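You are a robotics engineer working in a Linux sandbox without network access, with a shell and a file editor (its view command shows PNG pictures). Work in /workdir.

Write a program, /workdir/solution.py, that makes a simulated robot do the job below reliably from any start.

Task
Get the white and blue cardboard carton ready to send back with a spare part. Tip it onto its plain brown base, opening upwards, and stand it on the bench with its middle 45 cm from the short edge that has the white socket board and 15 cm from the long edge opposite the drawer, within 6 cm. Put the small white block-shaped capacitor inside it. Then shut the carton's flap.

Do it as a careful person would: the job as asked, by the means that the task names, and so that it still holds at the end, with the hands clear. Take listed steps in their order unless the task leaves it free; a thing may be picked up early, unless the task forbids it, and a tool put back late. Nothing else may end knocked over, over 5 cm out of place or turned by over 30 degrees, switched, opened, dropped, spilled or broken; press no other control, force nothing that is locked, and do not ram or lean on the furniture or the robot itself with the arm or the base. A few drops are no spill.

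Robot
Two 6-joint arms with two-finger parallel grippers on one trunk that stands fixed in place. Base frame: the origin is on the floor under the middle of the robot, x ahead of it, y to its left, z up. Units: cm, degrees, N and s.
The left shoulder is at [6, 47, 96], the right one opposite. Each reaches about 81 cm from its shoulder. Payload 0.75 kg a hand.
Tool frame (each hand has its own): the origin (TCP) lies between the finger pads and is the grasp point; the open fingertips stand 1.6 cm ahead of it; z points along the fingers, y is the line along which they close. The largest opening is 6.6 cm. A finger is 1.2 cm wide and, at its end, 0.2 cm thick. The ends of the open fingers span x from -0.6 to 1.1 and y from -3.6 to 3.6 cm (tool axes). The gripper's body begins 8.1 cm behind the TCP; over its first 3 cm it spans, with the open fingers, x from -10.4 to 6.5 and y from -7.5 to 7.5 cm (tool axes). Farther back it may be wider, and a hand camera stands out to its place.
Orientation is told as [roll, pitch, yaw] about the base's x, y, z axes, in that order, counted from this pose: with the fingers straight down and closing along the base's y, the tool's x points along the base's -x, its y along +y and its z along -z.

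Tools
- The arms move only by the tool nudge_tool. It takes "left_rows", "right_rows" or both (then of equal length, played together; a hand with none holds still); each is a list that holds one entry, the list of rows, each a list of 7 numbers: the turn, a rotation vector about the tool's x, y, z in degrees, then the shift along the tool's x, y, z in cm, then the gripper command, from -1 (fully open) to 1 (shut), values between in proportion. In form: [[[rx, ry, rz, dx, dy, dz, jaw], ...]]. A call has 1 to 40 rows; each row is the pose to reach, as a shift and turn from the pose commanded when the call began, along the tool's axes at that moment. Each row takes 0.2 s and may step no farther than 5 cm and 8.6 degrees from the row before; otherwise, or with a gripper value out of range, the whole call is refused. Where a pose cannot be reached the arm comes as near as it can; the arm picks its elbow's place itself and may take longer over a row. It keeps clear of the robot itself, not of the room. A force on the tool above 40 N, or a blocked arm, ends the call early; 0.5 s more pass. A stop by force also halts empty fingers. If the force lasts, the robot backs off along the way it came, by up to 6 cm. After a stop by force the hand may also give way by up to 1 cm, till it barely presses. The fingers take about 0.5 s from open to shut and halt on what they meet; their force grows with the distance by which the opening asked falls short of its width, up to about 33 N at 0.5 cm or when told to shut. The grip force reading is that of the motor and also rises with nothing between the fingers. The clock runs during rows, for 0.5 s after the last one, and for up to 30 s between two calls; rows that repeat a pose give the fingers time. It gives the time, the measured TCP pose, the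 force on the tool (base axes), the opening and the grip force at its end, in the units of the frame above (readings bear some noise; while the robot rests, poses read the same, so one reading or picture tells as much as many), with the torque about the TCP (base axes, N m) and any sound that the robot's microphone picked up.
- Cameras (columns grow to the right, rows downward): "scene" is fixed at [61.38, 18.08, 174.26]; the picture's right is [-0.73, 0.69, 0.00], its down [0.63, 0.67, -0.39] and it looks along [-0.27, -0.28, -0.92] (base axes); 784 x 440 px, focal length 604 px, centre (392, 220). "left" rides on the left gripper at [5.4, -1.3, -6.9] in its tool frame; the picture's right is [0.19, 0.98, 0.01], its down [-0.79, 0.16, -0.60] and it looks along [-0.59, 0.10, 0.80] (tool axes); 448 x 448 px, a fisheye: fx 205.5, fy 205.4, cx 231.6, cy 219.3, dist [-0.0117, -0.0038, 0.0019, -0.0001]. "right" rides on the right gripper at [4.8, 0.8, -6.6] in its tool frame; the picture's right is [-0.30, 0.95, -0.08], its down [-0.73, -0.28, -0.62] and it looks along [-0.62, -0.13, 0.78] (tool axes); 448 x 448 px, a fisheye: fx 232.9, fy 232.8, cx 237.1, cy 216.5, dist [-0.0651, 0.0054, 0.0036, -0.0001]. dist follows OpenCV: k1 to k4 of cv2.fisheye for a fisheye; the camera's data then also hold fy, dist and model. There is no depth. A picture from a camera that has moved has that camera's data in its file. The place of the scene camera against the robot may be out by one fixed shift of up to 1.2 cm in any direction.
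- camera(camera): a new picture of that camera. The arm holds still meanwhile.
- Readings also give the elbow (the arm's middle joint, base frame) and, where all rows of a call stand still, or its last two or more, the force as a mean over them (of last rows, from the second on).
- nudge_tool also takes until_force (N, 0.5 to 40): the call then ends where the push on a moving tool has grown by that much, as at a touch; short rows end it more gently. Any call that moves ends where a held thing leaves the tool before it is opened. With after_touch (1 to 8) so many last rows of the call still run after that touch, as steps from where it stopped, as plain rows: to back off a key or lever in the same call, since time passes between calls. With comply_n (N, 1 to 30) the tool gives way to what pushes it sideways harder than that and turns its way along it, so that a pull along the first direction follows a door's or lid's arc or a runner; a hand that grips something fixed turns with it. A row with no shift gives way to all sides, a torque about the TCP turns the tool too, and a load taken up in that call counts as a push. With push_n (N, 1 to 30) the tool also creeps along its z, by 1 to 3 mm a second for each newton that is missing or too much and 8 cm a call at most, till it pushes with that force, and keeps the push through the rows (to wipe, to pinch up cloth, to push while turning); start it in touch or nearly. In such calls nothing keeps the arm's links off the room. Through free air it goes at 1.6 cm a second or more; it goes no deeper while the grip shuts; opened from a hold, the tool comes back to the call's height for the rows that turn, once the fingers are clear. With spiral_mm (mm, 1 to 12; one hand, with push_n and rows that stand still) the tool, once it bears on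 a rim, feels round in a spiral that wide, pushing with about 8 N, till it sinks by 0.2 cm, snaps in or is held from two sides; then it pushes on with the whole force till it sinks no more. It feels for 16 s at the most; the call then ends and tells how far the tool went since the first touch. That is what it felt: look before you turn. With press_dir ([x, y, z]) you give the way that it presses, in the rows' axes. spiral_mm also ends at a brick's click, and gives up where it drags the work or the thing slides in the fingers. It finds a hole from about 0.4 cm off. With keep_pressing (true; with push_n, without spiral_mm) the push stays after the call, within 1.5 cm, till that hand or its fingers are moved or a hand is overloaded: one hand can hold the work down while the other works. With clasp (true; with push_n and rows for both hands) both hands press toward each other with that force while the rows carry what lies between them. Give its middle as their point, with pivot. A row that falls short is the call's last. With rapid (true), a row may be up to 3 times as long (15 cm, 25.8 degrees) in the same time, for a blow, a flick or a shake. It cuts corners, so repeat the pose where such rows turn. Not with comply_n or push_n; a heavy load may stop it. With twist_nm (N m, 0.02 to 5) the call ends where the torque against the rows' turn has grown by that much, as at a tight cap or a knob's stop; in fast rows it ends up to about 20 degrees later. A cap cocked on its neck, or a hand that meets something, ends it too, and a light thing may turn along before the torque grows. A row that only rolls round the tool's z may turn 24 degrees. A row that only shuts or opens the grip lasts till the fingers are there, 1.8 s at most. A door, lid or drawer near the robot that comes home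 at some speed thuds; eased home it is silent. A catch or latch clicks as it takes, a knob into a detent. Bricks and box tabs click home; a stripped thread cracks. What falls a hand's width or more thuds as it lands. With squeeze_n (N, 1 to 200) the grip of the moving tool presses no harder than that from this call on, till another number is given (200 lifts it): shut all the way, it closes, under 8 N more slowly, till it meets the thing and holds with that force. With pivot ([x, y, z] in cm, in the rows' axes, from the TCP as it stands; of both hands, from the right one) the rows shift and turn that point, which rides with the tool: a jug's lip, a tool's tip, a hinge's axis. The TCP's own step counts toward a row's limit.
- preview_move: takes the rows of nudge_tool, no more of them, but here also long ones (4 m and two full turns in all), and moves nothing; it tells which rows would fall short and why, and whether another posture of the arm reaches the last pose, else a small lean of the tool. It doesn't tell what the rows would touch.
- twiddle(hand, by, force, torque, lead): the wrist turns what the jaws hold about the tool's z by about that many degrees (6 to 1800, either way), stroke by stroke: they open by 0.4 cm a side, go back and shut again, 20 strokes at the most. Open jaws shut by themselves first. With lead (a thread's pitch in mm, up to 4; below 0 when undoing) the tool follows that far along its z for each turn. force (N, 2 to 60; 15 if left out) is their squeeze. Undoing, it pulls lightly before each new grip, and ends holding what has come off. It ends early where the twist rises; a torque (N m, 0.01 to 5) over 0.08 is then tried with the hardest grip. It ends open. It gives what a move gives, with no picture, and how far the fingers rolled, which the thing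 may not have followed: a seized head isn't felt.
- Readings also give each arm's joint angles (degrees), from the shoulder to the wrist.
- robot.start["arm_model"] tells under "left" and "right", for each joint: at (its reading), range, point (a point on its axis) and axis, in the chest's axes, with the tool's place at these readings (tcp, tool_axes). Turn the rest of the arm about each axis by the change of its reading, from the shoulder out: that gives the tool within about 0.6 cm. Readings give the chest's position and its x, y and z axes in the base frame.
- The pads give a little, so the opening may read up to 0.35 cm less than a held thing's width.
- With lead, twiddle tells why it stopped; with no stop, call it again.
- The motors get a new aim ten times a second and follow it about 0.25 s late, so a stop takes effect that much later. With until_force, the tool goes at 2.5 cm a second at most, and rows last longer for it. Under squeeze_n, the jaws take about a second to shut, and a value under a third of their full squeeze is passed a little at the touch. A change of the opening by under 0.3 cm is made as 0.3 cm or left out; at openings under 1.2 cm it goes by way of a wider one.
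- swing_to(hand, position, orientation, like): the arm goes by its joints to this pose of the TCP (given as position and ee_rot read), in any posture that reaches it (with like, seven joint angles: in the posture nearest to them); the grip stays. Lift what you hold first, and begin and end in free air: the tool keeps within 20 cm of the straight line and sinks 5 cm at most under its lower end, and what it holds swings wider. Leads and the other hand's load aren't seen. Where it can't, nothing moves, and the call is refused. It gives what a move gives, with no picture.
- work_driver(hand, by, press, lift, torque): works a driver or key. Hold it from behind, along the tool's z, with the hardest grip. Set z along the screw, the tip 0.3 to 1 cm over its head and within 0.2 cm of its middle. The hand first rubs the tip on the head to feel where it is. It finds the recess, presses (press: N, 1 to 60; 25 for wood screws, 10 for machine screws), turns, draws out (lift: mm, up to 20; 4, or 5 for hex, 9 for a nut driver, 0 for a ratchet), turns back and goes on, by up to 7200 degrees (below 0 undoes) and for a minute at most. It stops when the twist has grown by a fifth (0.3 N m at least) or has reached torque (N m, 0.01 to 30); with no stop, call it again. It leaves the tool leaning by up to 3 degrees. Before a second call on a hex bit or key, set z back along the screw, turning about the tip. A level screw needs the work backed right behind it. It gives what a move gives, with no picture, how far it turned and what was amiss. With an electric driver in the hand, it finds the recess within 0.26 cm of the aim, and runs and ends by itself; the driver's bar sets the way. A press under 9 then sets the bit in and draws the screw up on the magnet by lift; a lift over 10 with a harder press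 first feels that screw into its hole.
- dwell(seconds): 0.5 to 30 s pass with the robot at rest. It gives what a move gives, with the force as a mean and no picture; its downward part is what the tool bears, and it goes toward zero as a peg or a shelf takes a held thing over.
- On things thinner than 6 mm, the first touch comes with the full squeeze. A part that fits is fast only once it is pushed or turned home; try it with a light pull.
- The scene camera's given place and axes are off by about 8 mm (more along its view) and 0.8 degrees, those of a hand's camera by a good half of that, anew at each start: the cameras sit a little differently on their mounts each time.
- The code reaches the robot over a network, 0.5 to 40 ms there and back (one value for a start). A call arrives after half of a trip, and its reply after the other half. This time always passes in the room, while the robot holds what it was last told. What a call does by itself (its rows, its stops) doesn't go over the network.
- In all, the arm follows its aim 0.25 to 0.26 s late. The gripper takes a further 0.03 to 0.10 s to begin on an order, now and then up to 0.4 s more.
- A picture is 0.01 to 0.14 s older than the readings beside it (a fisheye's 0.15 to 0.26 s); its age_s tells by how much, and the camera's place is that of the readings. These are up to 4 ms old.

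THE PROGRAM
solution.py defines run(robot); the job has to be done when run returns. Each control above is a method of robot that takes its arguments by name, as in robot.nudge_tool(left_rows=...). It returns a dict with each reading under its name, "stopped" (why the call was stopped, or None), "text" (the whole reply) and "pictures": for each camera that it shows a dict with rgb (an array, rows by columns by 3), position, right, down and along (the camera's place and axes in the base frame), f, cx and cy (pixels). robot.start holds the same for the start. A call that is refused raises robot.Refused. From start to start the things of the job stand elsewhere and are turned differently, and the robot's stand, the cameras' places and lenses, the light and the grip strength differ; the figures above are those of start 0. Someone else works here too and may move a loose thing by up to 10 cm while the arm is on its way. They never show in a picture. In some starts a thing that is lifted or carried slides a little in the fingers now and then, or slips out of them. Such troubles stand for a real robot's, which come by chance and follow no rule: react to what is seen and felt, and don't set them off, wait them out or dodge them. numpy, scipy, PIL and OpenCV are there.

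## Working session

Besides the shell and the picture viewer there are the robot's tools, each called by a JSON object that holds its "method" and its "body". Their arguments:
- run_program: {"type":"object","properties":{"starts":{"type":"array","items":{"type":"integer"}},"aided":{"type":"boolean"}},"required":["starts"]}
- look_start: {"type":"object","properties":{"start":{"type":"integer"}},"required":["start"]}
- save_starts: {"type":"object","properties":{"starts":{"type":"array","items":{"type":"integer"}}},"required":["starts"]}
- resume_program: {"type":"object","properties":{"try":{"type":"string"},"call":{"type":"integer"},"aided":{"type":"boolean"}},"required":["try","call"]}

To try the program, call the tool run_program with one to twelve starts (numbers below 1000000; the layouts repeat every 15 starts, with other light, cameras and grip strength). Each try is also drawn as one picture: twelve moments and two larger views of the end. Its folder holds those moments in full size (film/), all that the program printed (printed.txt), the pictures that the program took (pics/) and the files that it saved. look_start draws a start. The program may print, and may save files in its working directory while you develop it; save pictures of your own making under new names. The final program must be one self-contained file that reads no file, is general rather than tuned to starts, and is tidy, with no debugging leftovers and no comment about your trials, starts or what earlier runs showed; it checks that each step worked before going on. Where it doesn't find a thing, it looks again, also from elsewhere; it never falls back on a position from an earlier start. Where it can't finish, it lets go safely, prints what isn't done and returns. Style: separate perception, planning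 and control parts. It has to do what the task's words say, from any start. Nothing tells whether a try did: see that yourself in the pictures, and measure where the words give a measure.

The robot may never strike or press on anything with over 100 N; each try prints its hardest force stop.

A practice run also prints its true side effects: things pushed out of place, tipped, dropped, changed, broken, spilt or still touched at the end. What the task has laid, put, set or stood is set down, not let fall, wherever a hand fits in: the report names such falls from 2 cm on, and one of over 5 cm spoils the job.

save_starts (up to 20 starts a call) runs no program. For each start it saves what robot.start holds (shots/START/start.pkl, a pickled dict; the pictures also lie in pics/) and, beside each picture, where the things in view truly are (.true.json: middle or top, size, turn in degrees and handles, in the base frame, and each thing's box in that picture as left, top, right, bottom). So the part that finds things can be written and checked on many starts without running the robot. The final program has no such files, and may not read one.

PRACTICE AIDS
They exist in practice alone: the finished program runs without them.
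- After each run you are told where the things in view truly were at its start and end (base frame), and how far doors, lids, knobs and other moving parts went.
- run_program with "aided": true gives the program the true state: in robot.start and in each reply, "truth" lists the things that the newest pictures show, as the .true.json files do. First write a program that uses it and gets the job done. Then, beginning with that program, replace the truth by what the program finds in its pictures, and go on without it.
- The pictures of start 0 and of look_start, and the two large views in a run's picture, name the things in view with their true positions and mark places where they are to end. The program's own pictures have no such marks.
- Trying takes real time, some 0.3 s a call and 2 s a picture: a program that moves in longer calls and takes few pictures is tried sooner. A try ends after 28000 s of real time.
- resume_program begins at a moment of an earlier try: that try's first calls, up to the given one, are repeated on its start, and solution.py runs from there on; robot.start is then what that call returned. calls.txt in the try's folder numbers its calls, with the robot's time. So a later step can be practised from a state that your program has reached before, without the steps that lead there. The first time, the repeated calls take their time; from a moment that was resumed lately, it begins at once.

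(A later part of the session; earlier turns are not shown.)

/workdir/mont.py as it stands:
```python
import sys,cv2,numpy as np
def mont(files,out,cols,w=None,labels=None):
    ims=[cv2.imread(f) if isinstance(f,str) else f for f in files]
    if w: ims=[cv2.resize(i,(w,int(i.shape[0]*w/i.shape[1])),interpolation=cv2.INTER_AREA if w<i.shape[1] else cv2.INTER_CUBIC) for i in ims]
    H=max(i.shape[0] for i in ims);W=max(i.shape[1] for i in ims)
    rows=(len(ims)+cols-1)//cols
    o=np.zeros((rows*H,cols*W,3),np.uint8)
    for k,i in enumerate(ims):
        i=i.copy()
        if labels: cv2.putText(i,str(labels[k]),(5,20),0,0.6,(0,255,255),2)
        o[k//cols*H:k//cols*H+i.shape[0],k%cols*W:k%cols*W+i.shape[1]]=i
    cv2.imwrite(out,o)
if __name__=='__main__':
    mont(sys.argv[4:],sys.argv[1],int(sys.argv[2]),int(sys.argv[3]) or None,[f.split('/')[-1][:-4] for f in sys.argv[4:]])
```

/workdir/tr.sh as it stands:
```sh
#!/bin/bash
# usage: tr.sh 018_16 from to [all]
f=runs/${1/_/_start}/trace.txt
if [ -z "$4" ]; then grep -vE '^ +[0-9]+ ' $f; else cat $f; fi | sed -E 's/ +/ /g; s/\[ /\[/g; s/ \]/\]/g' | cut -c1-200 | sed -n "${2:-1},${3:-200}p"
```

```bash
cd /workdir; cat runs/026_start28/printed.txt | head -30; ./tr.sh 026_28 1 200 | tail -60; cat src/z_dev.py src/z_extra.txt
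```

```text
Setback: no safe way was found to carry the carton.
Setback: no safe way was found to carry the carton.
Setback: no safe way was found to carry the carton.
Setback: no safe way was found to carry the carton.
Setback: no safe way was found to carry the carton.
Setback: no safe way was found to carry the carton.
Setback: no safe way was found to carry the carton.
Not done: the carton does not stand at its place.
real 293
PLAN take a look right 0.1 z [-0.2 -0.3 -0.9]
 refit 2 [99. 30. 100. 100.] [38.2 -38.3 81.8] tilt 90.0 flap 73.8 | true low 75.5 tilt 88.7 flap 73.4 err [1.3 -0.1 -0.][0.3 -0.3 1.2] mis [0.7 1.7 -1.6] [-0.1 -0.1 1.3]
 bench 2 (array([20.4, -13.8, 76.8]), np.float64(0.35))
 cap 2 1.34 True [26.1 -47.1 77.7] [0. 0. 1.] err [0.1 -0.8 0.] yaw 5 tilt 0
 cap 3 1.07 True [25.8 -47. 77.7] [0. 0. 1.] err [-0.1 -0.7 -0.] yaw -7 tilt 0
SURVEY 3 [38.2 -38.3 81.8] tilt 90.0 flap 72.9 | true low 75.5 tilt 88.7 flap 73.4 err [1.3 0. -0.2][0.3 -0.3 1.2] bench 76.8 miss 18.9 cup [13. 17.4] filled False
PLAN carry the carton right 3.7 z [-0.7 0.1 -0.7]
 refit 5 [100. 100. 100. 82.] [38.2 -38.3 81.8] tilt 89.9 flap 73.3 | true low 75.5 tilt 88.7 flap 73.4 err [1.2 0. -0.3][0.3 -0.3 1.2] mis [3.6 -0.2 -2.5] [1.3 -0.4 2.3]
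 refit 7 [100. 86. 99. 56.] [38.2 -38.3 81.8] tilt 89.9 flap 74.7 | true low 75.5 tilt 88.7 flap 73.4 err [1.2 0. -0.4][0.3 -0.3 1.2] mis [3.5 0.7 -3.] [1.5 -0.3 2.3]
 refit 9 [100. 67. 100. 15.] [38.2 -38.3 81.8] tilt 90.0 flap 73.2 | true low 75.5 tilt 88.7 flap 73.4 err [1.4 -0.1 -0.4][0.3 -0.3 1.2] mis [3.5 1.2 -3.8] [1.7 -0.2 2.3]
 refit 11 [100. 65. 100. 12.] [37.7 -39.3 86.8] tilt 90.0 flap 72.3 | true low 79.2 tilt 89.7 flap 74.5 err [0.4 0.5 -0.7][0.2 -0.3 1.] mis [4.1 0.9 -3.8] [1.4 -0.1 2.3]
 refit 13 [100. 43. 100. 11.] [37.4 -58.3 83.2] tilt 1.2 flap 74.0 | true low 77.7 tilt 2.8 flap 74.7 err [2.6 0.4 -0.4][0.1 0.1 1.6] mis [3.7 1.4 -3.8] [0.5 0.4 2.3]
 refit 15 [100. 47. 100. 14.] [38.4 -58.5 82.3] tilt 2.4 flap 74.4 | true low 76.5 tilt 3.4 flap 74.6 err [0.9 -0.4 0.2][0.2 0.2 1.8] mis [2.5 1.3 -3.7] [0.4 0.5 2.3]
 cap 16 1.28 True [25.8 -46.8 77.7] [0. 0. 1.] err [0.1 -0.6 -0.1] yaw -7 tilt 0
SURVEY 16 [38.5 -59.2 80.2] tilt 0.1 flap 75.2 | true low 75.5 tilt 0.6 flap 74.6 err [0.4 -0.4 -0.2][0.1 -0.2 1.2] bench 76.8 miss 2.4 cup [13. 17.4] filled False
PLAN open the flap wider right 0.5 z [-0.4 -0. -0.9]
 refit 18 [100. 64. 100. 89.] [38.5 -59.2 80.2] tilt 0.2 flap 75.1 | true low 75.5 tilt 0.6 flap 74.6 err [0.5 -0.4 -0.3][0.1 -0.2 1.2] mis [2.9 1.2 -3.1] [0.2 0.3 1.8]
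 refit 20 [100. 52. 100. 78.] [38.5 -59.2 80.2] tilt 0.2 flap 75.1 | true low 75.5 tilt 0.6 flap 74.6 err [0.5 -0.4 -0.3][0.1 -0.2 1.2] mis [2.3 1.3 -3.4] [0.2 0.5 1.7]
 cap 21 1.25 True [25.8 -46.8 77.7] [0. 0. 1.] err [0.1 -0.6 -0.1] yaw -7 tilt 0
SURVEY 21 [38.5 -59.2 80.2] tilt 0.1 flap 120.4 | true low 75.5 tilt 0.6 flap 118.8 err [0.4 -0.4 0.1][0.1 -0.2 1.2] bench 76.8 miss 2.4 cup [13. 17.4] filled False
 drop 0.1
PLAN take the capacitor right 1.4 z [0.5 -0.2 -0.9]
 cap 22 1.50 True [25.9 -46. 77.7] [0. 0. 1.] err [0.2 0.2 -0.1] yaw 5 tilt 0
 gauge 22 1.86 True [25.9 -46.1 77.1] [0. 0. 1.] err [0.2 0.1 -0.7] yaw -1 tilt 0
PLAN take the capacitor right 1.7 z [0.5 -0.2 -0.9]
 cap 23 1.20 False [25.8 -46.1 77.7] [0. 0. 1.] err [0.1 0.1 -0.1] yaw 5 tilt 0
 gauge 23 1.48 True [25.9 -46. 77.7] [0. 0. 1.] err [0.2 0.2 -0.1] yaw -1 tilt 0
PLAN take the capacitor right 1.6 z [0.5 -0.2 -0.9]
 drop 0.1
PLAN reach into the carton right 0.1 z [-0.3 0. -1.]
 refit 25 [100. 44. 99. 47.] [38.5 -59.1 80.2] tilt 0.2 flap 119.9 | true low 75.5 tilt 0.6 flap 118.8 err [0.4 -0.3 0.1][0.1 -0.1 1.2] mis [2.8 0.8 -3.1] [-0.1 -0. 1.9]
 refit 27 [100. 45. 99. 48.] [38.6 -59.1 80.2] tilt 0.2 flap 120.5 | true low 75.5 tilt 0.6 flap 118.8 err [0.5 -0.4 0.2][0.2 -0.1 1.2] mis [2.5 0.7 -3.3] [-0.1 -0.1 1.9]
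 refit 29 [99. 44. 99. 49.] [38.5 -59.1 80.2] tilt 0.2 flap 120.1 | true low 75.5 tilt 0.6 flap 118.9 err [0.4 -0.4 0.2][0.1 -0.1 1.2] mis [2.7 0.7 -3.1] [-0.1 -0. 1.9]
 pale 8.5
SURVEY 30 [38.5 -59.2 80.2] tilt 0.1 flap 120.6 | true low 75.5 tilt 0.6 flap 118.9 err [0.4 -0.5 0.1][0.1 -0.2 1.2] bench 76.8 miss 2.4 cup [13. 17.4] filled True
PLAN shut the flap right 0.0 z [0.3 0. -0.9]
 refit 32 [99. 100. 99. 100.] [38.5 -59.2 80.2] tilt 0.1 flap 119.9 | true low 75.5 tilt 0.6 flap 118.9 err [0.5 -0.4 0.][0.1 -0.2 1.2] mis [2.6 -3.3 -2.2] [0.2 -0.8 2.]
 refit 34 [99. 93. 99. 72.] [38.5 -59.2 80.2] tilt 0.1 flap 120.5 | true low 75.5 tilt 0.6 flap 118.9 err [0.5 -0.5 0.1][0.1 -0.2 1.2] mis [2.8 -3.2 -2.5] [0.5 -1. 2.1]
PLAN take a look right 0.0 z [-0.4 -0. -0.9]
 refit 36 [84. 90. 94. 94.] [38.4 -59.2 80.2] tilt 0.0 flap 2.5 | true low 75.5 tilt 0.6 flap -0.0 err [0.4 -0.5 -0.4][0.1 -0.2 1.2] mis [4.2 -0.9 -2.5] [0.2 -0.4 2.2]
SURVEY 37 [36.5 -59.3 81.8] tilt 90.0 flap -0.1 | true low 75.5 tilt 0.6 flap -0.0 err [107.1 53. 116.6][-1.8 -0.3 2.8] bench 76.8 miss 3.8 cup [13. 17.4] filled True
Setback: no safe way was found to carry the carton.
SURVEY 38 [36.5 -59.3 81.8] tilt 90.0 flap -0.1 | true low 75.5 tilt 0.6 flap -0.0 err [107.1 53. 116.6][-1.8 -0.3 2.8] bench 76.8 miss 3.8 cup [13. 17.4] filled True
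Setback: no safe way was found to carry the carton.
SURVEY 39 [36.6 -59.2 81.8] tilt 90.0 flap -0.1 | true low 75.5 tilt 0.6 flap -0.0 err [107.1 52.9 116.6][-1.7 -0.2 2.8] bench 76.8 miss 3.7 cup [13. 17.4] filled True
Setback: no safe way was found to carry the carton.
SURVEY 40 [36.5 -59.4 81.8] tilt 90.0 flap -0.1 | true low 75.5 tilt 0.6 flap -0.0 err [107.1 53. 116.6][-1.8 -0.4 2.8] bench 76.8 miss 3.8 cup [13. 17.4] filled True
Setback: no safe way was found to carry the carton.
SURVEY 41 [36.6 -59.2 81.8] tilt 90.0 flap -0.1 | true low 75.5 tilt 0.6 flap -0.0 err [107.1 52.9 116.6][-1.7 -0.2 2.8] bench 76.8 miss 3.7 cup [13. 17.4] filled True
Setback: no safe way was found to carry the carton.
SURVEY 42 [36.6 -59.2 81.8] tilt 90.0 flap -0.1 | true low 75.5 tilt 0.6 flap -0.0 err [107.1 52.8 116.5][-1.7 -0.2 2.8] bench 76.8 miss 3.8 cup [13. 17.4] filled True
Setback: no safe way was found to carry the carton.
SURVEY 43 [36.6 -59.2 81.8] tilt 90.0 flap -0.1 | true low 75.5 tilt 0.6 flap -0.0 err [107.1 52.8 116.5][-1.7 -0.2 2.8] bench 76.8 miss 3.7 cup [13. 17.4] filled True
Setback: no safe way was found to carry the carton.
SURVEY 44 [36.5 -59.3 81.8] tilt 90.0 flap -0.1 | true low 75.5 tilt 0.6 flap -0.0 err [107.1 52.9 116.6][-1.8 -0.3 2.8] bench 76.8 miss 3.8 cup [13. 17.4] filled True
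Not done: the carton does not stand at its place.
real 293


# ---- development wrapper ----
import pickle as _pickle, sys as _sys, time as _time, os as _os, traceback as _tb
_sys.path.insert(0, '/workdir')
import dev as _dev
np.set_printoptions(precision=1, suppress=True, linewidth=220)
_LOG = []; _TH = {}; _Q = []
_say = print
def print(*a):
    with open('trace.txt', 'a') as f: _say(*a, file=f)
    if str(a[0])[0] != ' ' and str(a[0]) not in ('SURVEY', 'PLAN'): _say(*a)
def _true():
    if 'torch carton' in _TH and 'carton flap' in _TH:
        c, R, f = _dev.true_carton(_TH); return Carton(_dev.T(c, R), f)
class _Spy:
    def __init__(s, r):
        s.r = r; s.Refused = r.Refused; s.start = dict(r.start); s.n = 0
        if 'arm_model' not in s.start or 'left' not in s.start.get('pictures', {}):
            s.start.update(r.dwell(seconds=.5)); s.start['arm_model'] = _dev.load(0)[0]['arm_model']
            s.start['pictures'] = {c: r.camera(camera=c)['pictures'][c] for c in ('left', 'right', 'scene')}
        _TH.update(_dev.things(s.start.get('truth', [])))
    def dwell(s, **k):
        s.n += 1; return s.r.dwell(**k)
    def camera(s, **k):
        s.n += 1; r = s.r.camera(**k); _TH.update(_dev.things(r.get('truth', []))); s.pic = r['pictures'][k['camera']]; return r
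    def nudge_tool(s, **k):
        s.n += 1; l = s.r.nudge_tool(**k); d = 'left' if 'left_rows' in k else 'right'
        arm = _JOB.arms[d]; R = np.array(k[d + '_rows'][0]); _Q.append((s.n, d, arm.model.solve(arm.command @ shift(R[:, 3:6]) @ turn(R[:, :3]))[0], arm.model.posture(l), l['stopped']))
        who = [f.name for f in _tb.extract_stack() if not f.name.startswith('_') and f.name not in ('nudge_tool', 'w')][-2:]
        print(' ', s.n, '.'.join(who), d[0], len(k[d + '_rows'][0]), 't', l['time_s'], np.array(l[d + '_position']), 'F', np.round(l[d + '_force']), 'w', l[d + '_width'], 'g', l[d + '_grip_force'], (l['stopped'] or '').replace('the force on the tool changed by as much as was asked', 'TOUCH').split('; the comm')[0],
              *[x for x in l['text'].split('\n') if not x.startswith(('left_', 'right_', 'chest', 'time_s', 'truth', 'stopped in', 'right joints', 'left joints'))])
        return l
def _wrap(owner, name, after):
    f = owner[name] if isinstance(owner, dict) else getattr(owner, name)
    def w(*a, **k):
        r = f(*a, **k); after(r, *a); return r
    owner.__setitem__(name, w) if isinstance(owner, dict) else setattr(owner, name, w)
def _cart(k):
    if k is None: return 'NONE'
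    t = _true(); o = f'{k.centre} tilt {k.tilt:.1f} flap {k.flap:.1f}'
    if t is not None:
        a, b = difference(t.pose, k.pose); o += f' | true low {t.corners[:8, 2].min():.1f} tilt {t.tilt:.1f} flap {t.flap} err {a}{b}'
    return o
def _logview(v, eyes, arm=None, *a):
    arm = arm if isinstance(arm, Arm) else None; _AG.clear()
    _LOG.append(dict(pic=eyes.robot.pic, pose=v.pose.copy(), blind=v.blind > .1, th=dict(_TH), n=eyes.robot.n, who=[f.name for f in _tb.extract_stack()][-8:],
                     side=arm and arm.side, read=arm and arm.read_pose, tool=arm and arm.pose, opening=arm and arm.opening,
                     scene=_JOB.scene and (_JOB.scene.bench, _JOB.scene.carton.pose, _JOB.scene.carton.flap, _JOB.scene.capacitor)))
_wrap(Eyes, 'scene_view', _logview); _wrap(Eyes, 'hand_view', _logview)
_AG = []
_wrap(globals(), 'agreement', lambda r, *a: _AG.append(r))
def _refit(r, e, arm, exp, *a):
    r = r[0]
    _LOG[-1]['expected'] = (exp.pose, exp.flap); _LOG[-1]['fit'] = r and (r.pose, r.flap, arm.pose)
    print('  refit', len(_LOG) - 1, np.round(np.array(_AG[-3:]).ravel() * 100), _cart(r), 'mis', *arm.model.misreading)
_wrap(Eyes, '_refit', _refit)
_wrap(Job, 'survey', lambda r, j: (sc := j.scene) and print('SURVEY', len(_LOG) - 1, _cart(sc.carton), 'bench %.1f miss %.1f' % (sc.height, sc.miss), 'cup', sc.clutter.cup, 'filled', sc.filled))
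_wrap(globals(), 'affordable', lambda r, p, deed: print('PLAN', deed, p.model.side, '%.1f' % p.cost, 'z', p.path[-1][:3, 2]))
_wrap(globals(), 'plan_drop', lambda r, *a: print('  drop %.1f' % r.cost))
exec(open('/workdir/src/z_extra.txt').read())
_init = Job.__init__
def _jinit(s, r):
    global _JOB; _JOB = s; _init(s, r)
Job.__init__ = _jinit
_run = run
def run(robot):
    t = _time.time()
    try: _run(_Spy(robot))
    finally:
        _pickle.dump(_LOG, open('log.pkl', 'wb')); _pickle.dump(_Q, open('q.pkl', 'wb')); print('real', round(_time.time() - t))
def _cap(tag):
    def f(r, *a):
        c = _TH.get('fan capacitor'); e = ''
        if c and _true() is not None:
            e = f"err {origin(r.pose) - c['centre'] - _JOB.scene.carton.centre + _true().centre} yaw {(np.degrees(np.arctan2(r.pose[1, 0], r.pose[0, 0])) - c['yaw'] + 180) % 360 - 180:.0f} tilt {c['tilt']}"
        print('  ' + tag, len(_LOG) - 1, '%.2f' % r.score, r.legible, origin(r.pose), r.pose[2, :3], e)
    return f
_wrap(globals(), 'find_capacitor', _cap('cap')); _wrap(globals(), 'gauge_capacitor', _cap('gauge'))
_wrap(globals(), 'pale_area_inside', lambda r, *a: print('  pale %.1f' % r))
_wrap(globals(), 'find_bench', lambda r, v, n: print('  bench', len(v), None if r is None else (origin(r), round(socket_board_share(v, r), 2))))
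Job.MOST_STEPS = 12
```

```bash
cd /workdir; cat src/b_carton.py
```

```text
# ======================================================================================
# Perception: pictures
# ======================================================================================

def camera_pose(picture):
    pose = shift(picture["position"])
    axes = np.column_stack([picture["right"], picture["down"], picture["along"]])
    pose[:3, :3] = Rotation.from_matrix(axes).as_matrix()
    return pose


def blurred(image, sigma):
    return cv2.GaussianBlur(image.astype(np.float32), (0, 0), sigma)


def sample(image, pixels, outside=0.0):
    """The image's values at an array (rows, columns, 2) of pixel positions."""
    pixels = np.clip(pixels, -1e4, 1e4).astype(np.float32)
    return cv2.remap(image, pixels[..., 0], pixels[..., 1], cv2.INTER_LINEAR, borderValue=outside)


def disc(radius):
    return cv2.getStructuringElement(cv2.MORPH_ELLIPSE, (2 * radius + 1, 2 * radius + 1))


def opened(mask, radius):
    return cv2.morphologyEx(mask.astype(np.uint8), cv2.MORPH_OPEN, disc(radius)) > 0


def closed(mask, radius):
    return cv2.morphologyEx(mask.astype(np.uint8), cv2.MORPH_CLOSE, disc(radius)) > 0


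def grown(mask, radius):
    return cv2.dilate(mask.astype(np.uint8), disc(radius)) > 0


class View:
    """A picture with its lens and pose. Colours are scaled so that the bench top is about (1, 1, 1);
    `focus` is a point on it, if one is known."""

    FISHEYE_FIELD = 64.0

    def __init__(self, picture, focus=None, pose=None):
        self.pose = camera_pose(picture) if pose is None else pose
        self.focal = np.array([picture["f"], picture.get("fy", picture["f"])], float)
        self.middle = np.array([picture["cx"], picture["cy"]], float) - 0.5
        self.is_close = picture.get("model") == "fisheye"       # as the hands' cameras are
        self.distortion = np.array(picture["dist"], float) if self.is_close else None
        self.coarseness = 2.5 if self.is_close else 1.0         # close-ups show the model's flaws larger
        rgb = np.asarray(picture["rgb"], np.float32)
        self.blind = np.zeros(rgb.shape[:2], np.float32)
        if self.is_close:
            self.hide(lambda rays: angle_between(rays, self.pose[:3, 2]) > self.FISHEYE_FIELD)
        nearby = True if focus is None else norm(self.on_level(self.pixel_grid(1), focus[2]) - focus) < 25
        self.clipped = (rgb.max(2) > 251).astype(np.float32)
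        self.colour = rgb / self._bench_colour(rgb, nearby)
        self.paint = self._paint_likelihoods()

    @staticmethod
    def _bench_colour(rgb, nearby):
        smooth = blurred(rgb, 1.5)
        darkest, brightest = smooth.min(2), smooth.max(2)
        bright = (darkest > 0.6 * np.percentile(darkest, 98)) & (darkest > 0.6 * brightest)
        if (bright & nearby).sum() > 1000:
            bright &= nearby
        if not bright.any():
            return np.full(3, 200.0, np.float32)
        grain = blurred(np.abs(rgb - smooth).mean(2), 3.0)
        speckled = bright & (grain >= np.percentile(grain[bright], 40))
        unclipped = speckled & (rgb.max(2) < 250)
        tint = np.median(unit(rgb[unclipped if unclipped.sum() > 300 else speckled] + 1.0), 0)
        return (tint / tint.mean() * np.median(smooth[speckled].mean(1))).astype(np.float32)

    def _paint_likelihoods(self):
        red, green, blue = cv2.split(blurred(self.colour, 0.6))
        brightest = np.maximum(np.maximum(red, green), blue)
        darkest = np.minimum(np.minimum(red, green), blue)
        teal = ramp((np.minimum(green, blue) - red) / (brightest + 0.03), 0.12, 0.36)
        teal *= ramp(green / (blue + 0.01), 0.6, 0.75)
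        brown = ramp((red - blue) / (brightest + 0.03), 0.2, 0.38)
        white = np.maximum(ramp(darkest, 0.9, 1.15), self.clipped) * ramp(darkest / (brightest + 0.01), 0.6, 0.75)
        return np.dstack([1 - teal, teal, white, brown]).astype(np.float32)

    def _mask(self, test):
        return cv2.resize(test(self.rays(self.pixel_grid(4))).astype(np.float32), self.blind.shape[::-1])

    def hide(self, test):
        self.blind = np.maximum(self.blind, self._mask(test))

    def hide_behind(self, centres, radii, doubt):
        """Marks as blind what the robot covers; it fills these balls, give or take `doubt`."""
        def covered(margin):
            return self._mask(lambda rays: meets_balls(rays, offsets[apart], np.maximum(radii[apart] + margin, 0)))

        offsets = centres - self.eye
        apart = norm(offsets) > radii + doubt
        dark = (blurred(self.colour, 1.0).max(2) < 0.6) & (self.paint[..., TEAL] < 0.5)
        dark = cv2.dilate(dark.astype(np.float32), np.ones((7, 7), np.uint8))
        self.blind = np.maximum.reduce([self.blind, covered(-doubt), covered(doubt) * dark])

    @property
    def eye(self):
        return origin(self.pose)

    def pixel_grid(self, step):
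        height, width = self.blind.shape
        return np.dstack(np.meshgrid(np.arange((step - 1) / 2, width, step), np.arange((step - 1) / 2, height, step)))

    def _stretch(self, angle):
        return 1 + sum(k * angle ** (2 * power + 2) for power, k in enumerate(self.distortion))

    def project(self, points, pose=None):
        pose = self.pose if pose is None else pose
        local = (points - origin(pose)) @ pose[:3, :3]
        if self.distortion is None:
            return self.middle + self.focal * local[..., :2] / np.maximum(local[..., 2:], 1e-3)
        angle = np.minimum(np.arctan2(norm(local[..., :2]), local[..., 2]), 1.6)
        return self.middle + self.focal * unit(local[..., :2]) * (angle * self._stretch(angle))[..., None]

    def rays(self, pixels):
        flat = (pixels - self.middle) / self.focal
        radius = norm(flat)
        angle = np.arctan(radius)
        if self.distortion is not None:
            for _ in range(8):
                angle = np.minimum(radius / self._stretch(angle), 1.6)
        local = np.concatenate([unit(flat) * np.sin(angle)[..., None], np.cos(angle)[..., None]], -1)
        return local @ self.pose[:3, :3].T

    def on_level(self, pixels, height):
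        """Where the pixels' rays meet the level plane at this height."""
        rays = self.rays(pixels)
        return self.eye + rays * (height - self.eye[2]) / np.minimum(rays[..., 2:], -1e-3)


# ======================================================================================
# Perception: the carton
# ======================================================================================

def _edge_samples(spacing=0.6):
    """Points along the outline of each panel, the outline's direction there, and who rides on the flap."""
    points, directions, on_flap = [], [], []
    for panel in PANELS[:-1]:
        size = panel.high - panel.low
        for along, across in product(np.flatnonzero(size), repeat=2):
            if along != across:
                count = max(2, round(size[along] / spacing))
                for step, far in product(range(count), (0, 1)):
                    point = panel.low.copy()
                    point[along] += size[along] * (step + 0.5) / count
                    point[across] += size[across] * far
                    points.append(point)
                    directions.append(np.eye(3)[along])
                    on_flap.append(panel.on_flap)
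    _, distinct = np.unique(np.round(np.column_stack([points, on_flap]), 2), axis=0, return_index=True)
    return np.array(points)[distinct], np.array(directions)[distinct], np.array(on_flap)[distinct]


EDGE_POINTS, EDGE_DIRECTIONS, EDGE_ON_FLAP = _edge_samples()
EDGE_NEIGHBOURS = ((norm(EDGE_POINTS[:, None] - EDGE_POINTS) < 2.0) & (EDGE_ON_FLAP[:, None] == EDGE_ON_FLAP)
                   & (norm(np.cross(EDGE_POINTS[:, None] - EDGE_POINTS, EDGE_DIRECTIONS)) < 0.01))


def edge_points(carton, ahead=0.0):
    points = EDGE_POINTS + ahead * EDGE_DIRECTIONS
    return np.where(EDGE_ON_FLAP[:, None], apply(carton.flap_pose, points), apply(carton.pose, points))


EdgeMatch = namedtuple("EdgeMatch", "index pixel normal weight")


def match_edges(view, carton, window):
    """For the carton's visible edge points, the best fitting picture edge within `window` pixels."""
    points = edge_points(carton)
    pixel = view.project(points)
    tangent = unit(view.project(edge_points(carton, 0.05)) - pixel)
    normal = tangent[:, ::-1] * (1, -1)
    rays = np.stack([unit(points - view.eye), view.rays(pixel - 2 * normal), view.rays(pixel + 2 * normal)])
    face, depth = carton.trace(view.eye, rays)
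    usable = (depth[0] > norm(points - view.eye) - 0.2) & (face[1] != face[2])
    index = np.flatnonzero(usable & (sample(view.blind, pixel[None], 1.0)[0] < 0.1))
    pixel, tangent, normal = pixel[index], tangent[index], normal[index]
    if not len(index):
        return EdgeMatch(index, pixel, normal, np.zeros(0))

    steps = np.arange(-window - 2, window + 2.1, 0.5)
    line = pixel[:, None] + steps[:, None] * normal[:, None]
    colour, paint = (np.mean([sample(image, line + side * tangent[:, None]) for side in (-1.5, 0, 1.5)], 0)
                     for image in (view.colour, view.paint))
    contrast = norm(colour[:, 5:-3] - colour[:, 3:-5]) / (norm(colour).mean(1, keepdims=True) + 0.15)
    strength = contrast / (contrast + 0.08) * (sample(view.blind, line[:, 4:-4], 1.0) < 0.1)
    rows = np.arange(len(index))
    before, after = PAINTS[face[1, index]], PAINTS[face[2, index]]
    lightness = colour.min(2)
    white = ramp(lightness / (lightness.max(1, keepdims=True) + 0.01), 0.8, 0.95)
    paint[..., WHITE] = paint[..., OTHER] * (0.3 + 0.7 * white)
    paint[..., BROWN] = paint[..., OTHER] * (0.4 + 0.6 * paint[..., BROWN])
    paint[..., OTHER] *= 1 - 0.6 * white * ((before == WHITE) | (after == WHITE))[:, None]
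    strength *= paint[rows, :-8, before] * paint[rows, 8:, after]
    is_peak = contrast >= ndimage.maximum_filter1d(contrast, 5, axis=1)
    # Neighbours along one edge vouch for each other, which speckles and print cannot do.
    neighbours = EDGE_NEIGHBOURS[np.ix_(index, index)]
    backing = neighbours @ ndimage.maximum_filter1d(strength, 3, axis=1) / neighbours.sum(1, keepdims=True)
    score = is_peak * strength * backing * np.exp(-(steps[4:-4] / window) ** 2)
    best = np.clip(score.argmax(1), 2, score.shape[1] - 3)
    near = best[:, None] + np.arange(-2, 3)
    share = contrast[rows[:, None], near] ** 2 + 1e-9
    offset = (share * steps[4:-4][near]).sum(1) / share.sum(1)
    distinct = np.where((before == TEAL) != (after == TEAL), 1.0, 0.6 if window < 6 else 0.15)
    found = pixel + offset[:, None] * normal
    sharers = np.exp(-(norm(found[:, None] - found) / (2.0 * view.coarseness)) ** 2).sum(1)
    return EdgeMatch(index, found, normal, score[rows, best] * distinct / sharers)


def fit_carton(carton, views, prior, windows, tool=None):
    """Fits the carton's pose and flap angle to the edges in the views.

    `prior(carton, tool)` gives further residuals, in standard deviations. With a tool pose, the last
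    view rides on that tool, whose pose is fitted too. Returns the carton and the tool pose.
    """
    count = 7 if tool is None else 13
    mount = None if tool is None else inverse(tool) @ views[-1].pose

    def varied(change):
        moved = Carton(nudged(carton.pose, change[:3], change[3:6]), carton.flap + change[6])
        return moved, None if tool is None else nudged(tool, change[7:10], change[10:])

    def residuals(change):
        moved, moved_tool = varied(change)
        points = edge_points(moved)
        parts = []
        for view, match in zip(views, matches):
            pose = moved_tool @ mount if tool is not None and view is views[-1] else view.pose
            parts.append(((view.project(points[match.index], pose) - match.pixel) * match.normal).sum(1))
        return np.concatenate(parts + [prior(moved, moved_tool)])

    for window in windows:
        matches = [match_edges(view, carton, window * view.coarseness) for view in views]
        weight = np.concatenate([match.weight for match in matches])
        noise = np.concatenate([np.full(len(match.index), view.coarseness) for match, view in zip(matches, views)])
        base = residuals(np.zeros(count))
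        slope = np.column_stack([(residuals(0.01 * axis) - base) / 0.01 for axis in np.eye(count)])
        change, trust = np.zeros(count), np.ones(len(base))
        for spread in (1.0, 0.5, 0.3, 0.25):
            error = (base + slope @ change)[:len(weight)] / noise
            trust[:len(weight)] = weight / (1 + (error / (spread * window)) ** 2) / (1.1 * noise) ** 2
            change = -np.linalg.solve((slope.T * trust) @ slope + 0.02 * np.eye(count), (slope.T * trust) @ base)
        carton, tool = varied(change)
        carton = replace(carton, flap=float(np.clip(carton.flap, -1.0, 152.0)))
        if tool is not None:
            views[-1].pose = tool @ mount
    return carton, tool


def resting_residuals(carton, bench_height, height_doubt=0.15):
    """How far the carton is from touching the bench and from lying flat; it may lean on something."""
    body, flap = carton.corners[:8, 2].min(), carton.corners[8:, 2].min()
    give = np.clip((0.8 if carton.tilt > 45 else 0.25) * norm(carton.lean), 0.6, 6.0)
    if carton.flap < 30:        # shut, it hardly shows a lean
        give = 0.3
    return np.r_[carton.lean / give, (min(body, flap) - bench_height) / height_doubt, max(body - flap, 0.0) / 0.3]


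def paint_evidence(view, pixels):
    """Per pixel and paint, how much the pixel speaks for a face of that paint."""
    _, teal, white, brown = cv2.split(sample(view.paint, pixels))
    evidence = np.dstack([0 * teal, 1.8 * teal - 0.8, 0.45 * white - 0.2 - 0.5 * teal - 0.2 * brown,
                          0.9 * brown - 0.5 - 0.5 * teal])
    return evidence * (1 - sample(view.blind, pixels, 1.0)[..., None])


def paint_layers(carton, eye, rays):
    """Per ray and paint, 1 where the carton shows that paint."""
    return np.eye(4, dtype=np.float32)[PAINTS[carton.trace(eye, rays)[0]]]


def best_slide(evidence, layers):
    """The score of the best place of the layers within the larger evidence, and its shift from the middle."""
    scores = cv2.matchTemplate(evidence[..., 1:], layers[..., 1:], cv2.TM_CCORR)
    _, score, _, at = cv2.minMaxLoc(scores)
    return score, np.array(at) - (np.array(scores.shape[::-1]) - 1) / 2


def agreement(view, carton):
    """How well (0 to 1) the colours in and round the carton are as they should be, and the share of the
    carton's visible edges that is in sight. Deep shade, glare and lettering count for little."""
    points = edge_points(carton)
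    points = points[carton.trace(view.eye, unit(points - view.eye))[1] > norm(points - view.eye) - 0.2]
    outline = view.project(points)
    in_sight = np.mean(sample(view.blind, outline[None], 1.0) < 0.1)
    if in_sight == 0:
        return 0.0, 0.0
    low, high = (np.maximum(end, 0).astype(int) for end in (outline.min(0) - 8, outline.max(0) + 8))
    pixels = view.pixel_grid(1)[low[1]:high[1], low[0]:high[0]]
    _, teal, _, brown = cv2.split(sample(view.paint, pixels))
    colour = sample(view.colour, pixels)
    clear = (sample(view.blind, pixels, 1.0) < 0.1) & ((colour.max(2) > 0.3) | (teal > 0.6))
    glare = (colour.min(2) > 1.15) | (sample(view.clipped, pixels) > 0.5)
    paints = np.where(clear, PAINTS[carton.trace(view.eye, view.rays(pixels))[0]], OTHER)
    seen, white = clear & (teal > 0.6), paints == WHITE
    if (seen & white).sum() < 0.2 * white.sum():
        seen &= ~white
    stroke = int(np.clip(0.5 * view.focal[0] / norm(points - view.eye).min(), 2, 8))
    missing = (paints == TEAL) & ~grown(closed(teal > 0.15, stroke), 1)
    wrong = ((missing * (1 - 0.75 * glare)).sum() + (seen & ~grown(paints == TEAL, 1)).sum()
             + ((paints == BROWN) & ~grown(brown > 0.2, 1)).sum() / 2)
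    evidence = (paints == TEAL).sum() + seen.sum() + (paints == BROWN).sum() / 2 + white.sum() / 10
    return 1 - wrong / max(evidence, 1), in_sight


def turn_onto_carton(view, carton):
    """The small turn about the camera's eye that best lays the expected carton over the seen one."""
    step, play = 4, 12
    pixels = view.pixel_grid(step)
    evidence = np.pad(paint_evidence(view, pixels), ((play, play), (play, play), (0, 0)))
    layers = paint_layers(carton, view.eye, view.rays(pixels))
    shown = (layers[..., OTHER] == 0) & (sample(view.blind, pixels, 1.0) < 0.1)
    if not shown.any():
        return np.eye(4)
    expected = pixels[shown].mean(0)
    seen = expected + step * best_slide(evidence, layers)[1]
    return shift(view.eye) @ turn(np.degrees(np.cross(view.rays(seen), view.rays(expected)))) @ shift(-view.eye)


def likeliest_flap(views, carton):
    """The flap angle that best explains the colours in the views; the carton's own unless much speaks against it."""
    flaps = np.r_[carton.flap, np.arange(0.0, 151.0, 10.0)]
    scores = np.r_[8.0, np.zeros(len(flaps) - 1)]       # in square cm of card
    for view in views:
        step = round(2 * view.coarseness)
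        pixels = view.pixel_grid(step)
        rays, offset = view.rays(pixels), origin(carton.flap_pose) - view.eye
        near = norm(np.cross(rays, offset)) < 14.0
        evidence = paint_evidence(view, pixels)[near] * (step * norm(offset) / view.focal[0]) ** 2
        scores += [(evidence * paint_layers(replace(carton, flap=flap), view.eye, rays[near])).sum() for flap in flaps]
    return flaps[scores.argmax()]


# The ways in which the carton can rest (the third with its flap on something),
# each with a weight for how readily it does.
RESTS = ((np.eye(4), 1.0), (turn(Y, -90), 1.0), (turn(Y, -78), 1.0),
         (turn(Y, 90), 0.85), (turn(X, 90), 0.85), (turn(X, -90), 0.85))


def find_carton(view, bench_height, height_doubt=0.15):
    """Searches a whole picture for the carton, however it rests. None if it is not there."""
    teal = view.paint[..., TEAL] * (1 - view.blind) > 0.8
    count, labels, _, middles = cv2.connectedComponentsWithStats(
        cv2.dilate(teal.astype(np.uint8), np.ones((7, 7), np.uint8)))
    mass = ndimage.sum_labels(teal, labels, np.arange(1, count))
    for blob in np.argsort(-mass)[:3]:
        seed = view.on_level(middles[1 + blob], bench_height + 5.0)
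        carton = _carton_near(view, seed, bench_height, height_doubt)
        match, in_sight = agreement(view, carton)
        if match > 0.6 and in_sight > 0.5:
            return carton
    return None


def _carton_near(view, seed, bench_height, height_doubt):
    def level_grid(cell, reach):
        steps = np.arange(-reach, reach + 1) * cell
        return seed + steps[None, :, None] * X + steps[:, None, None] * Y

    cell, reach, play = 0.8, 22, 13
    evidence = paint_evidence(view, view.project(level_grid(cell, reach + play)))
    rays = unit(level_grid(cell, reach) - view.eye)
    guesses = []
    for (rest, weight), yaw in product(RESTS, range(0, 360, 12)):
        pose = turn(Z, yaw) @ rest
        pose = shift([*seed[:2], bench_height + np.abs(pose[2, :3]) @ CARTON_HALF]) @ pose
        options = []
        for flap in (0, 30, 60, 75, 90, 105, 120, 145):
            if Carton(pose, flap).corners[:, 2].min() > bench_height - 0.5:
                score, slide = best_slide(evidence, paint_layers(Carton(pose, flap), view.eye, rays))
                options.append((score * weight, weight, Carton(shift([*slide * cell, 0]) @ pose, flap)))
        guesses.append(max(options, key=lambda option: option[0]))
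    guesses.sort(key=lambda guess: -guess[0])

    grid = level_grid(0.3, 75)
    evidence, rays = paint_evidence(view, view.project(grid)), unit(grid - view.eye)
    pixels_per_cm = view.focal[0] / norm(seed - view.eye) / view.coarseness
    windows = np.maximum(np.array([2.0, 1.6, 1.2, 1.0, 0.8, 0.6, 0.4]) * pixels_per_cm, 2.0)

    def refined(weight, carton):
        carton, _ = fit_carton(carton, [view], lambda c, _: resting_residuals(c, bench_height, height_doubt), windows)
        score = ((evidence * paint_layers(carton, view.eye, rays)).sum()
                 + 4 * match_edges(view, carton, 2.0).weight.sum())
        return weight * score * (0.93 if carton.stands_askew else 1.0), weight, carton

    best = max((refined(*guess[1:]) for guess in guesses[:8]), key=lambda result: result[0])
    for sign, (axis, flap) in product((-1, 1), ((X + Z, 0), (Y, 0), (Y, 12), (0 * Y, 12))):
        trial = Carton(best[2].pose @ turn(axis, 7 * sign), max(best[2].flap + sign * flap, 0))
        best = max(best, refined(best[1], trial), key=lambda result: result[0])
    return best[2]
```

```bash
cd /workdir; cat show.py; cat t18.py; python show.py 026_28:37,36,35; cat dev.py | head -80
```

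```text
from dev import *
import sol as S
from mont import mont
ims=[];lab=[]
for a in sys.argv[1:]:
    run,ks=a.split(':');L=log(run)
    for k in ks.split(','):
        raw=k.endswith('r');k=int(k.rstrip('r'));e=L[k];v=log_view(S,e);lab.append(f'{run}:{k}')
        f=e.get('fit') or e.get('expected') or (L[min(k+1,len(L)-1)].get('fit')) or L[min(k+1,len(L)-1)]['scene'][1:3];c=S.Carton(*f[:2])
        if e['side'] and e.get('fit'): v.pose=f[2]@S.inverse(e['tool'])@v.pose
        if raw: ims.append(np.ascontiguousarray(e['pic']['rgb'][...,::-1]))
        elif e['side']: im=shown(v,2);draw_carton(S,v,c,im,k=2);ims.append(im)
        else: ims.append(crop_carton(S,v,c,448,40))
mont(ims,'v/a.png',min(4,len(ims)),380,lab)
from t15 import *
def one(run):
    L=log(run);o=[]
    for k,e in enumerate(L):
        t=truth(e)
        if t is None or t.flap>20 or 'survey' not in e['who'] or e['side']: continue
        v=log_view(S,e);sc=S.Scene(e['scene'][0],None,S.Carton(*e['scene'][1:3]));
        def d(c): return 'NONE' if c is None else '%s %.0f flap %.0f ag %.2f'%(c.centre-sc.carton.centre,S.norm(S.difference(t.pose,c.pose)[0]),c.flap,S.agreement(v,c)[0])
        band=S.apply(sc.carton.flap_pose,np.array([[x,y,0] for x in np.arange(.7,9.5,.3) for y in (4.9,7.5)]));col=S.sample(v.colour,v.project(band)[None])[0];r,g,b=np.median(col,0)
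        o.append(f'{run}:{k} tf {t.flap} before {S.agreement(v,sc.carton)[0]:.2f} track {d(S.Eyes.track_carton(sc,v))} find {d(S.find_carton(v,sc.height))} band {(min(g,b)-r)/max(g,b):.2f}');break
    return '\n'.join(o)
if __name__=='__main__':
    for r in Pool(2).imap(one,sys.argv[1].split(',')):
        if r:print(r)
import pickle,json,glob,sys
import numpy as np,cv2
def load(s):
    st=pickle.load(open(f'/workdir/shots/{s}/start.pkl','rb'))
    th={}
    for c in ('scene','left','right'):
        for t in json.load(open(f'/workdir/shots/{s}/pics/000_{c}.true.json'))['things']:
            th.setdefault(t['name']+('_top' if 'top' in t else ''),t)
    return st,th
def things(l):
    return {t['name']+('_top' if 'top' in t else ''):t for t in l}
def true_carton(th):
    c=np.array(th['torch carton']['centre']); f=th['carton flap']
    ax=np.array(f['axis']); ax/=np.linalg.norm(ax)
    p=np.array(f['pivot'])-c; p-=ax*(p@ax); p/=np.linalg.norm(p)
    # local x: hinge->front, z up, y = z cross x ; axis=-y
    y=-ax; q=np.cross(y,p)
    pl=np.array([-5.0,0,3.5]);pl/=np.linalg.norm(pl); ql=np.cross([0,1,0],pl)
    R=np.c_[p,y,q]@np.c_[pl,[0,1,0],ql].T
    return c,R,f['now']
def true_bench(th):
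    b=th.get('bench back strip_top')
    if b is None: return None
    a=np.radians(b['yaw']+180); u=np.array([np.cos(a),np.sin(a),0]); v=np.array([-u[1],u[0],0])
    return np.array(b['top'])-68*u-12.3*v,np.c_[u,v,[0,0,1]]
def proj(p,X):
    d=(X-p['position'])@np.c_[p['right'],p['down'],p['along']]
    if p.get('model')=='fisheye':
        r=np.hypot(d[...,0],d[...,1]); t=np.arctan2(r,d[...,2]); k=p['dist']
        td=t*(1+k[0]*t**2+k[1]*t**4+k[2]*t**6+k[3]*t**8)
        return np.stack([p['cx']+p['f']*td*d[...,0]/r,p['cy']+p['fy']*td*d[...,1]/r],-1)
    return np.stack([p['cx']+p['f']*d[...,0]/d[...,2],p['cy']+p['f']*d[...,1]/d[...,2]],-1)
def draw_carton(S,view,carton,im,col=(0,0,255),k=1):
    pts=S.edge_points(carton);_,d=carton.trace(view.eye,S.unit(pts-view.eye))
    for q in view.project(pts[d>S.norm(pts-view.eye)-.2]): cv2.circle(im,tuple(np.round((q+.5)*k-.5).astype(int).tolist()),1 if k>1 else 0,col,-1)
def crop_carton(S,view,carton,size=256,span=32):
    k=3;im=cv2.resize(np.clip(view.colour[...,::-1]*180,0,255).astype(np.uint8),None,fx=k,fy=k,interpolation=cv2.INTER_CUBIC)
    draw_carton(S,view,carton,im,k=k)
    w=int(span*k*view.focal[0]/S.norm(carton.centre-view.eye))
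    return cv2.resize(cv2.getRectSubPix(im,(w,w),tuple(map(float,view.project(carton.corners.mean(0))*k))),(size,size),interpolation=cv2.INTER_AREA)
def T(c,R):
    M=np.eye(4);M[:3,:3]=R;M[:3,3]=c;return M
def read_pose(l,side):
    from scipy.spatial.transform import Rotation as Rot
    return T(l[side+'_position'],Rot.from_euler('xyz',l[side+'_ee_rot'],degrees=True).as_matrix()@np.diag([-1,1,-1]))
def shown(view,k=1):
    return cv2.resize(np.clip(view.colour[...,::-1]*180*(1-.5*view.blind[...,None])+view.blind[...,None]*[40,0,40],0,255).astype(np.uint8),None,fx=k,fy=k,interpolation=cv2.INTER_CUBIC)
def models(S,st):
    return {side:S.ArmModel(side,np.array([6,47 if side=='left' else -47,96.]),S.inverse(read_pose(st,side))@S.camera_pose(st['pictures'][side])) for side in('left','right')}
def scene_view(S,st,focus=None):
    v=S.View(st['pictures']['scene'],focus)
    for side,m in models(S,st).items():
        b,r=m.hand_balls(6.6);a,ra=m.arm_balls(m.posture(st))
        v.hide_behind(np.r_[S.apply(read_pose(st,side),b),a],np.r_[r,ra],2.)
    return v
_logs={}
def log(run):
    if run not in _logs:
        _logs.clear();_logs[run]=pickle.load(open(glob.glob(f'/workdir/runs/{run.replace("_","_start") if "start" not in run else run}/log.pkl')[0],'rb'))
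    return _logs[run]
def log_view(S,e):
    v=S.View(e['pic'],e['scene'] and np.r_[e['scene'][1][:2,3],e['scene'][0][2,3]],e['pose'].copy());v.blind=e['blind'].astype(np.float32);return v
```

View /workdir/v/a.png

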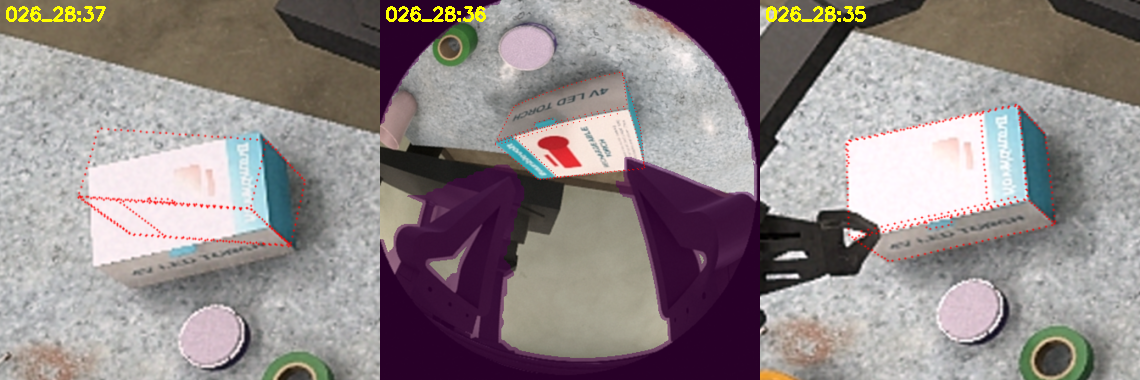

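```bash
cd /workdir; cat t15.py; cat t22.py; ls -d runs/*/log.pkl | wc -l; ls -d runs/*/log.pkl | sed 's/runs\///; s/\/log.pkl//; s/start//' | tr '\n' ' '
```

```text
import os;os.environ['OMP_NUM_THREADS']=os.environ['OPENBLAS_NUM_THREADS']='1'
from dev import *
import sol as S,types
from multiprocessing import Pool
np.set_printoptions(precision=1,suppress=True,linewidth=200)
AG=[];_ag=S.agreement
def ag(*a):
    r=_ag(*a);AG.append(r);return r
S.agreement=ag
def truth(e):
    if 'carton flap' not in e['th']: return None
    c,R,f=true_carton(e['th']);return S.Carton(T(c,R),f)
class A:
    def __init__(s,e):
        s.read_pose=e['read'];s.opening=e['opening'];s.side=e['side'];s.model=S.ArmModel(e['side'],None,S.inverse(e['tool'])@e['pose']);s.model.misreading=S.difference(e['read'],e['tool'])
    pose=property(lambda s:s.model.as_seen(s.read_pose))
def replay(L,k,off=np.zeros(3)):
    e=L[k];ey=S.Eyes(None,[]);ey.scene_view=lambda f:log_view(S,L[k-1]);ey.hand_view=lambda a,f:log_view(S,e)
    arm=A(e);ex=S.Carton(S.shift(off)@e['expected'][0],e['expected'][1]);sc=S.Scene(e['scene'][0],None,ex);AG.clear();ok=True
    try:
        if 'check_hold' in e['who']: ey.check_hold(sc,arm,S.inverse(ex.pose)@arm.pose)
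        else: ey.check_carton(sc,arm)
    except S.Setback: ok=False
    return ok,sc.carton,arm
def one(run):
    L=log(run);o=[];base=None;n=0;lo=[1,1];rng=np.random.default_rng(0)
    for k,e in enumerate(L):
        if 'expected' not in e: continue
        ok,c,arm=replay(L,k);t=truth(e) or S.Carton(*(e['fit'] or e['expected'])[:2]);n+=1
        if base is None: base=c.centre-t.centre
        err=c.centre-t.centre-base;ea=S.norm(S.difference(t.pose,c.pose)[0]);a=np.round(np.array(AG).ravel()*100).astype(int)
        if ok: lo=np.minimum(lo,[AG[0][0],AG[1][0]])
        if not ok or S.norm(err)>.9 or ea>3.5 or abs(c.flap-t.flap)>7: o.append(f' {k} {ok} {a} {err} {ea:.1f} flap {c.flap:.0f}/{t.flap:.0f} {e["who"][-5:-3]}')
        if len(sys.argv)>2 and ok and 'check_hold' not in e['who']:
            ok2,c2,_=replay(L,k,rng.uniform(2.5,6)*S.turn(S.Z,rng.uniform(0,360))[:3,0])
            if ok2: o.append(f'  missed move {k} {np.round(np.array(AG).ravel()*100).astype(int)} {c2.centre-c.centre}')
    return f'{run} n {n} lowest {lo*100}\n'+'\n'.join(o)
if __name__=='__main__':
    for r in Pool(2).imap(one,sys.argv[1].split(',')):print(r)
from t15 import *
from mont import mont
def one(run):
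    L=log(run);o=[];base=None
    for k,e in enumerate(L):
        t=truth(e)
        if t is None or 'survey' not in e['who'] or e['side']: continue
        v=log_view(S,e);rng=np.random.default_rng(k)
        if base is None: base=e['scene'][1][:3,3]-t.centre
        for j in range(int(sys.argv[2])+1):
            p=e['scene'][1] if j==0 else S.nudged(e['scene'][1],S.Z*rng.normal()*7,np.r_[rng.normal(size=2)*1.2,0])
            sc=S.Scene(e['scene'][0],None,S.Carton(p,e['scene'][2]));AG.clear();c=S.Eyes.track_carton(sc,v)
            if c is None: o.append(f'{run}:{k}.{j} NONE');continue
            r,d=S.difference(t.pose,c.pose)
            if S.norm(r)>3.5 or S.norm(d-base)>1.1 or abs(c.flap-t.flap)>9: o.append(f'{run}:{k}.{j} {r} {d-base} tilt {c.tilt:.0f} flap {c.flap:.0f}/{t.flap:.0f} ag {(np.array(AG)[:,0]*100).round()}')
            else: o.append('')
    return o
if __name__=='__main__':
    o=sum(Pool(2).map(one,sys.argv[1].split(',')),[]);b=[x for x in o if x];print('\n'.join(b[:25]));print(len(b),'bad of',len(o))
49
005_4 006_4 007_37 008_52 009_52 012_0 012_3 013_1 013_9 014_1 015_10 015_13 015_14 015_9 016_0 016_14 016_9 018_0 018_16 018_67 018_91 019_16 019_19 019_25 019_65 019_67 019_70 021_19 021_25 021_65 021_70 025_10 025_19 025_3 025_38 025_4 025_40 026_10 026_24 026_28 026_3 026_36 026_37 026_41 026_5 026_50 026_62 026_7 026_78 
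```

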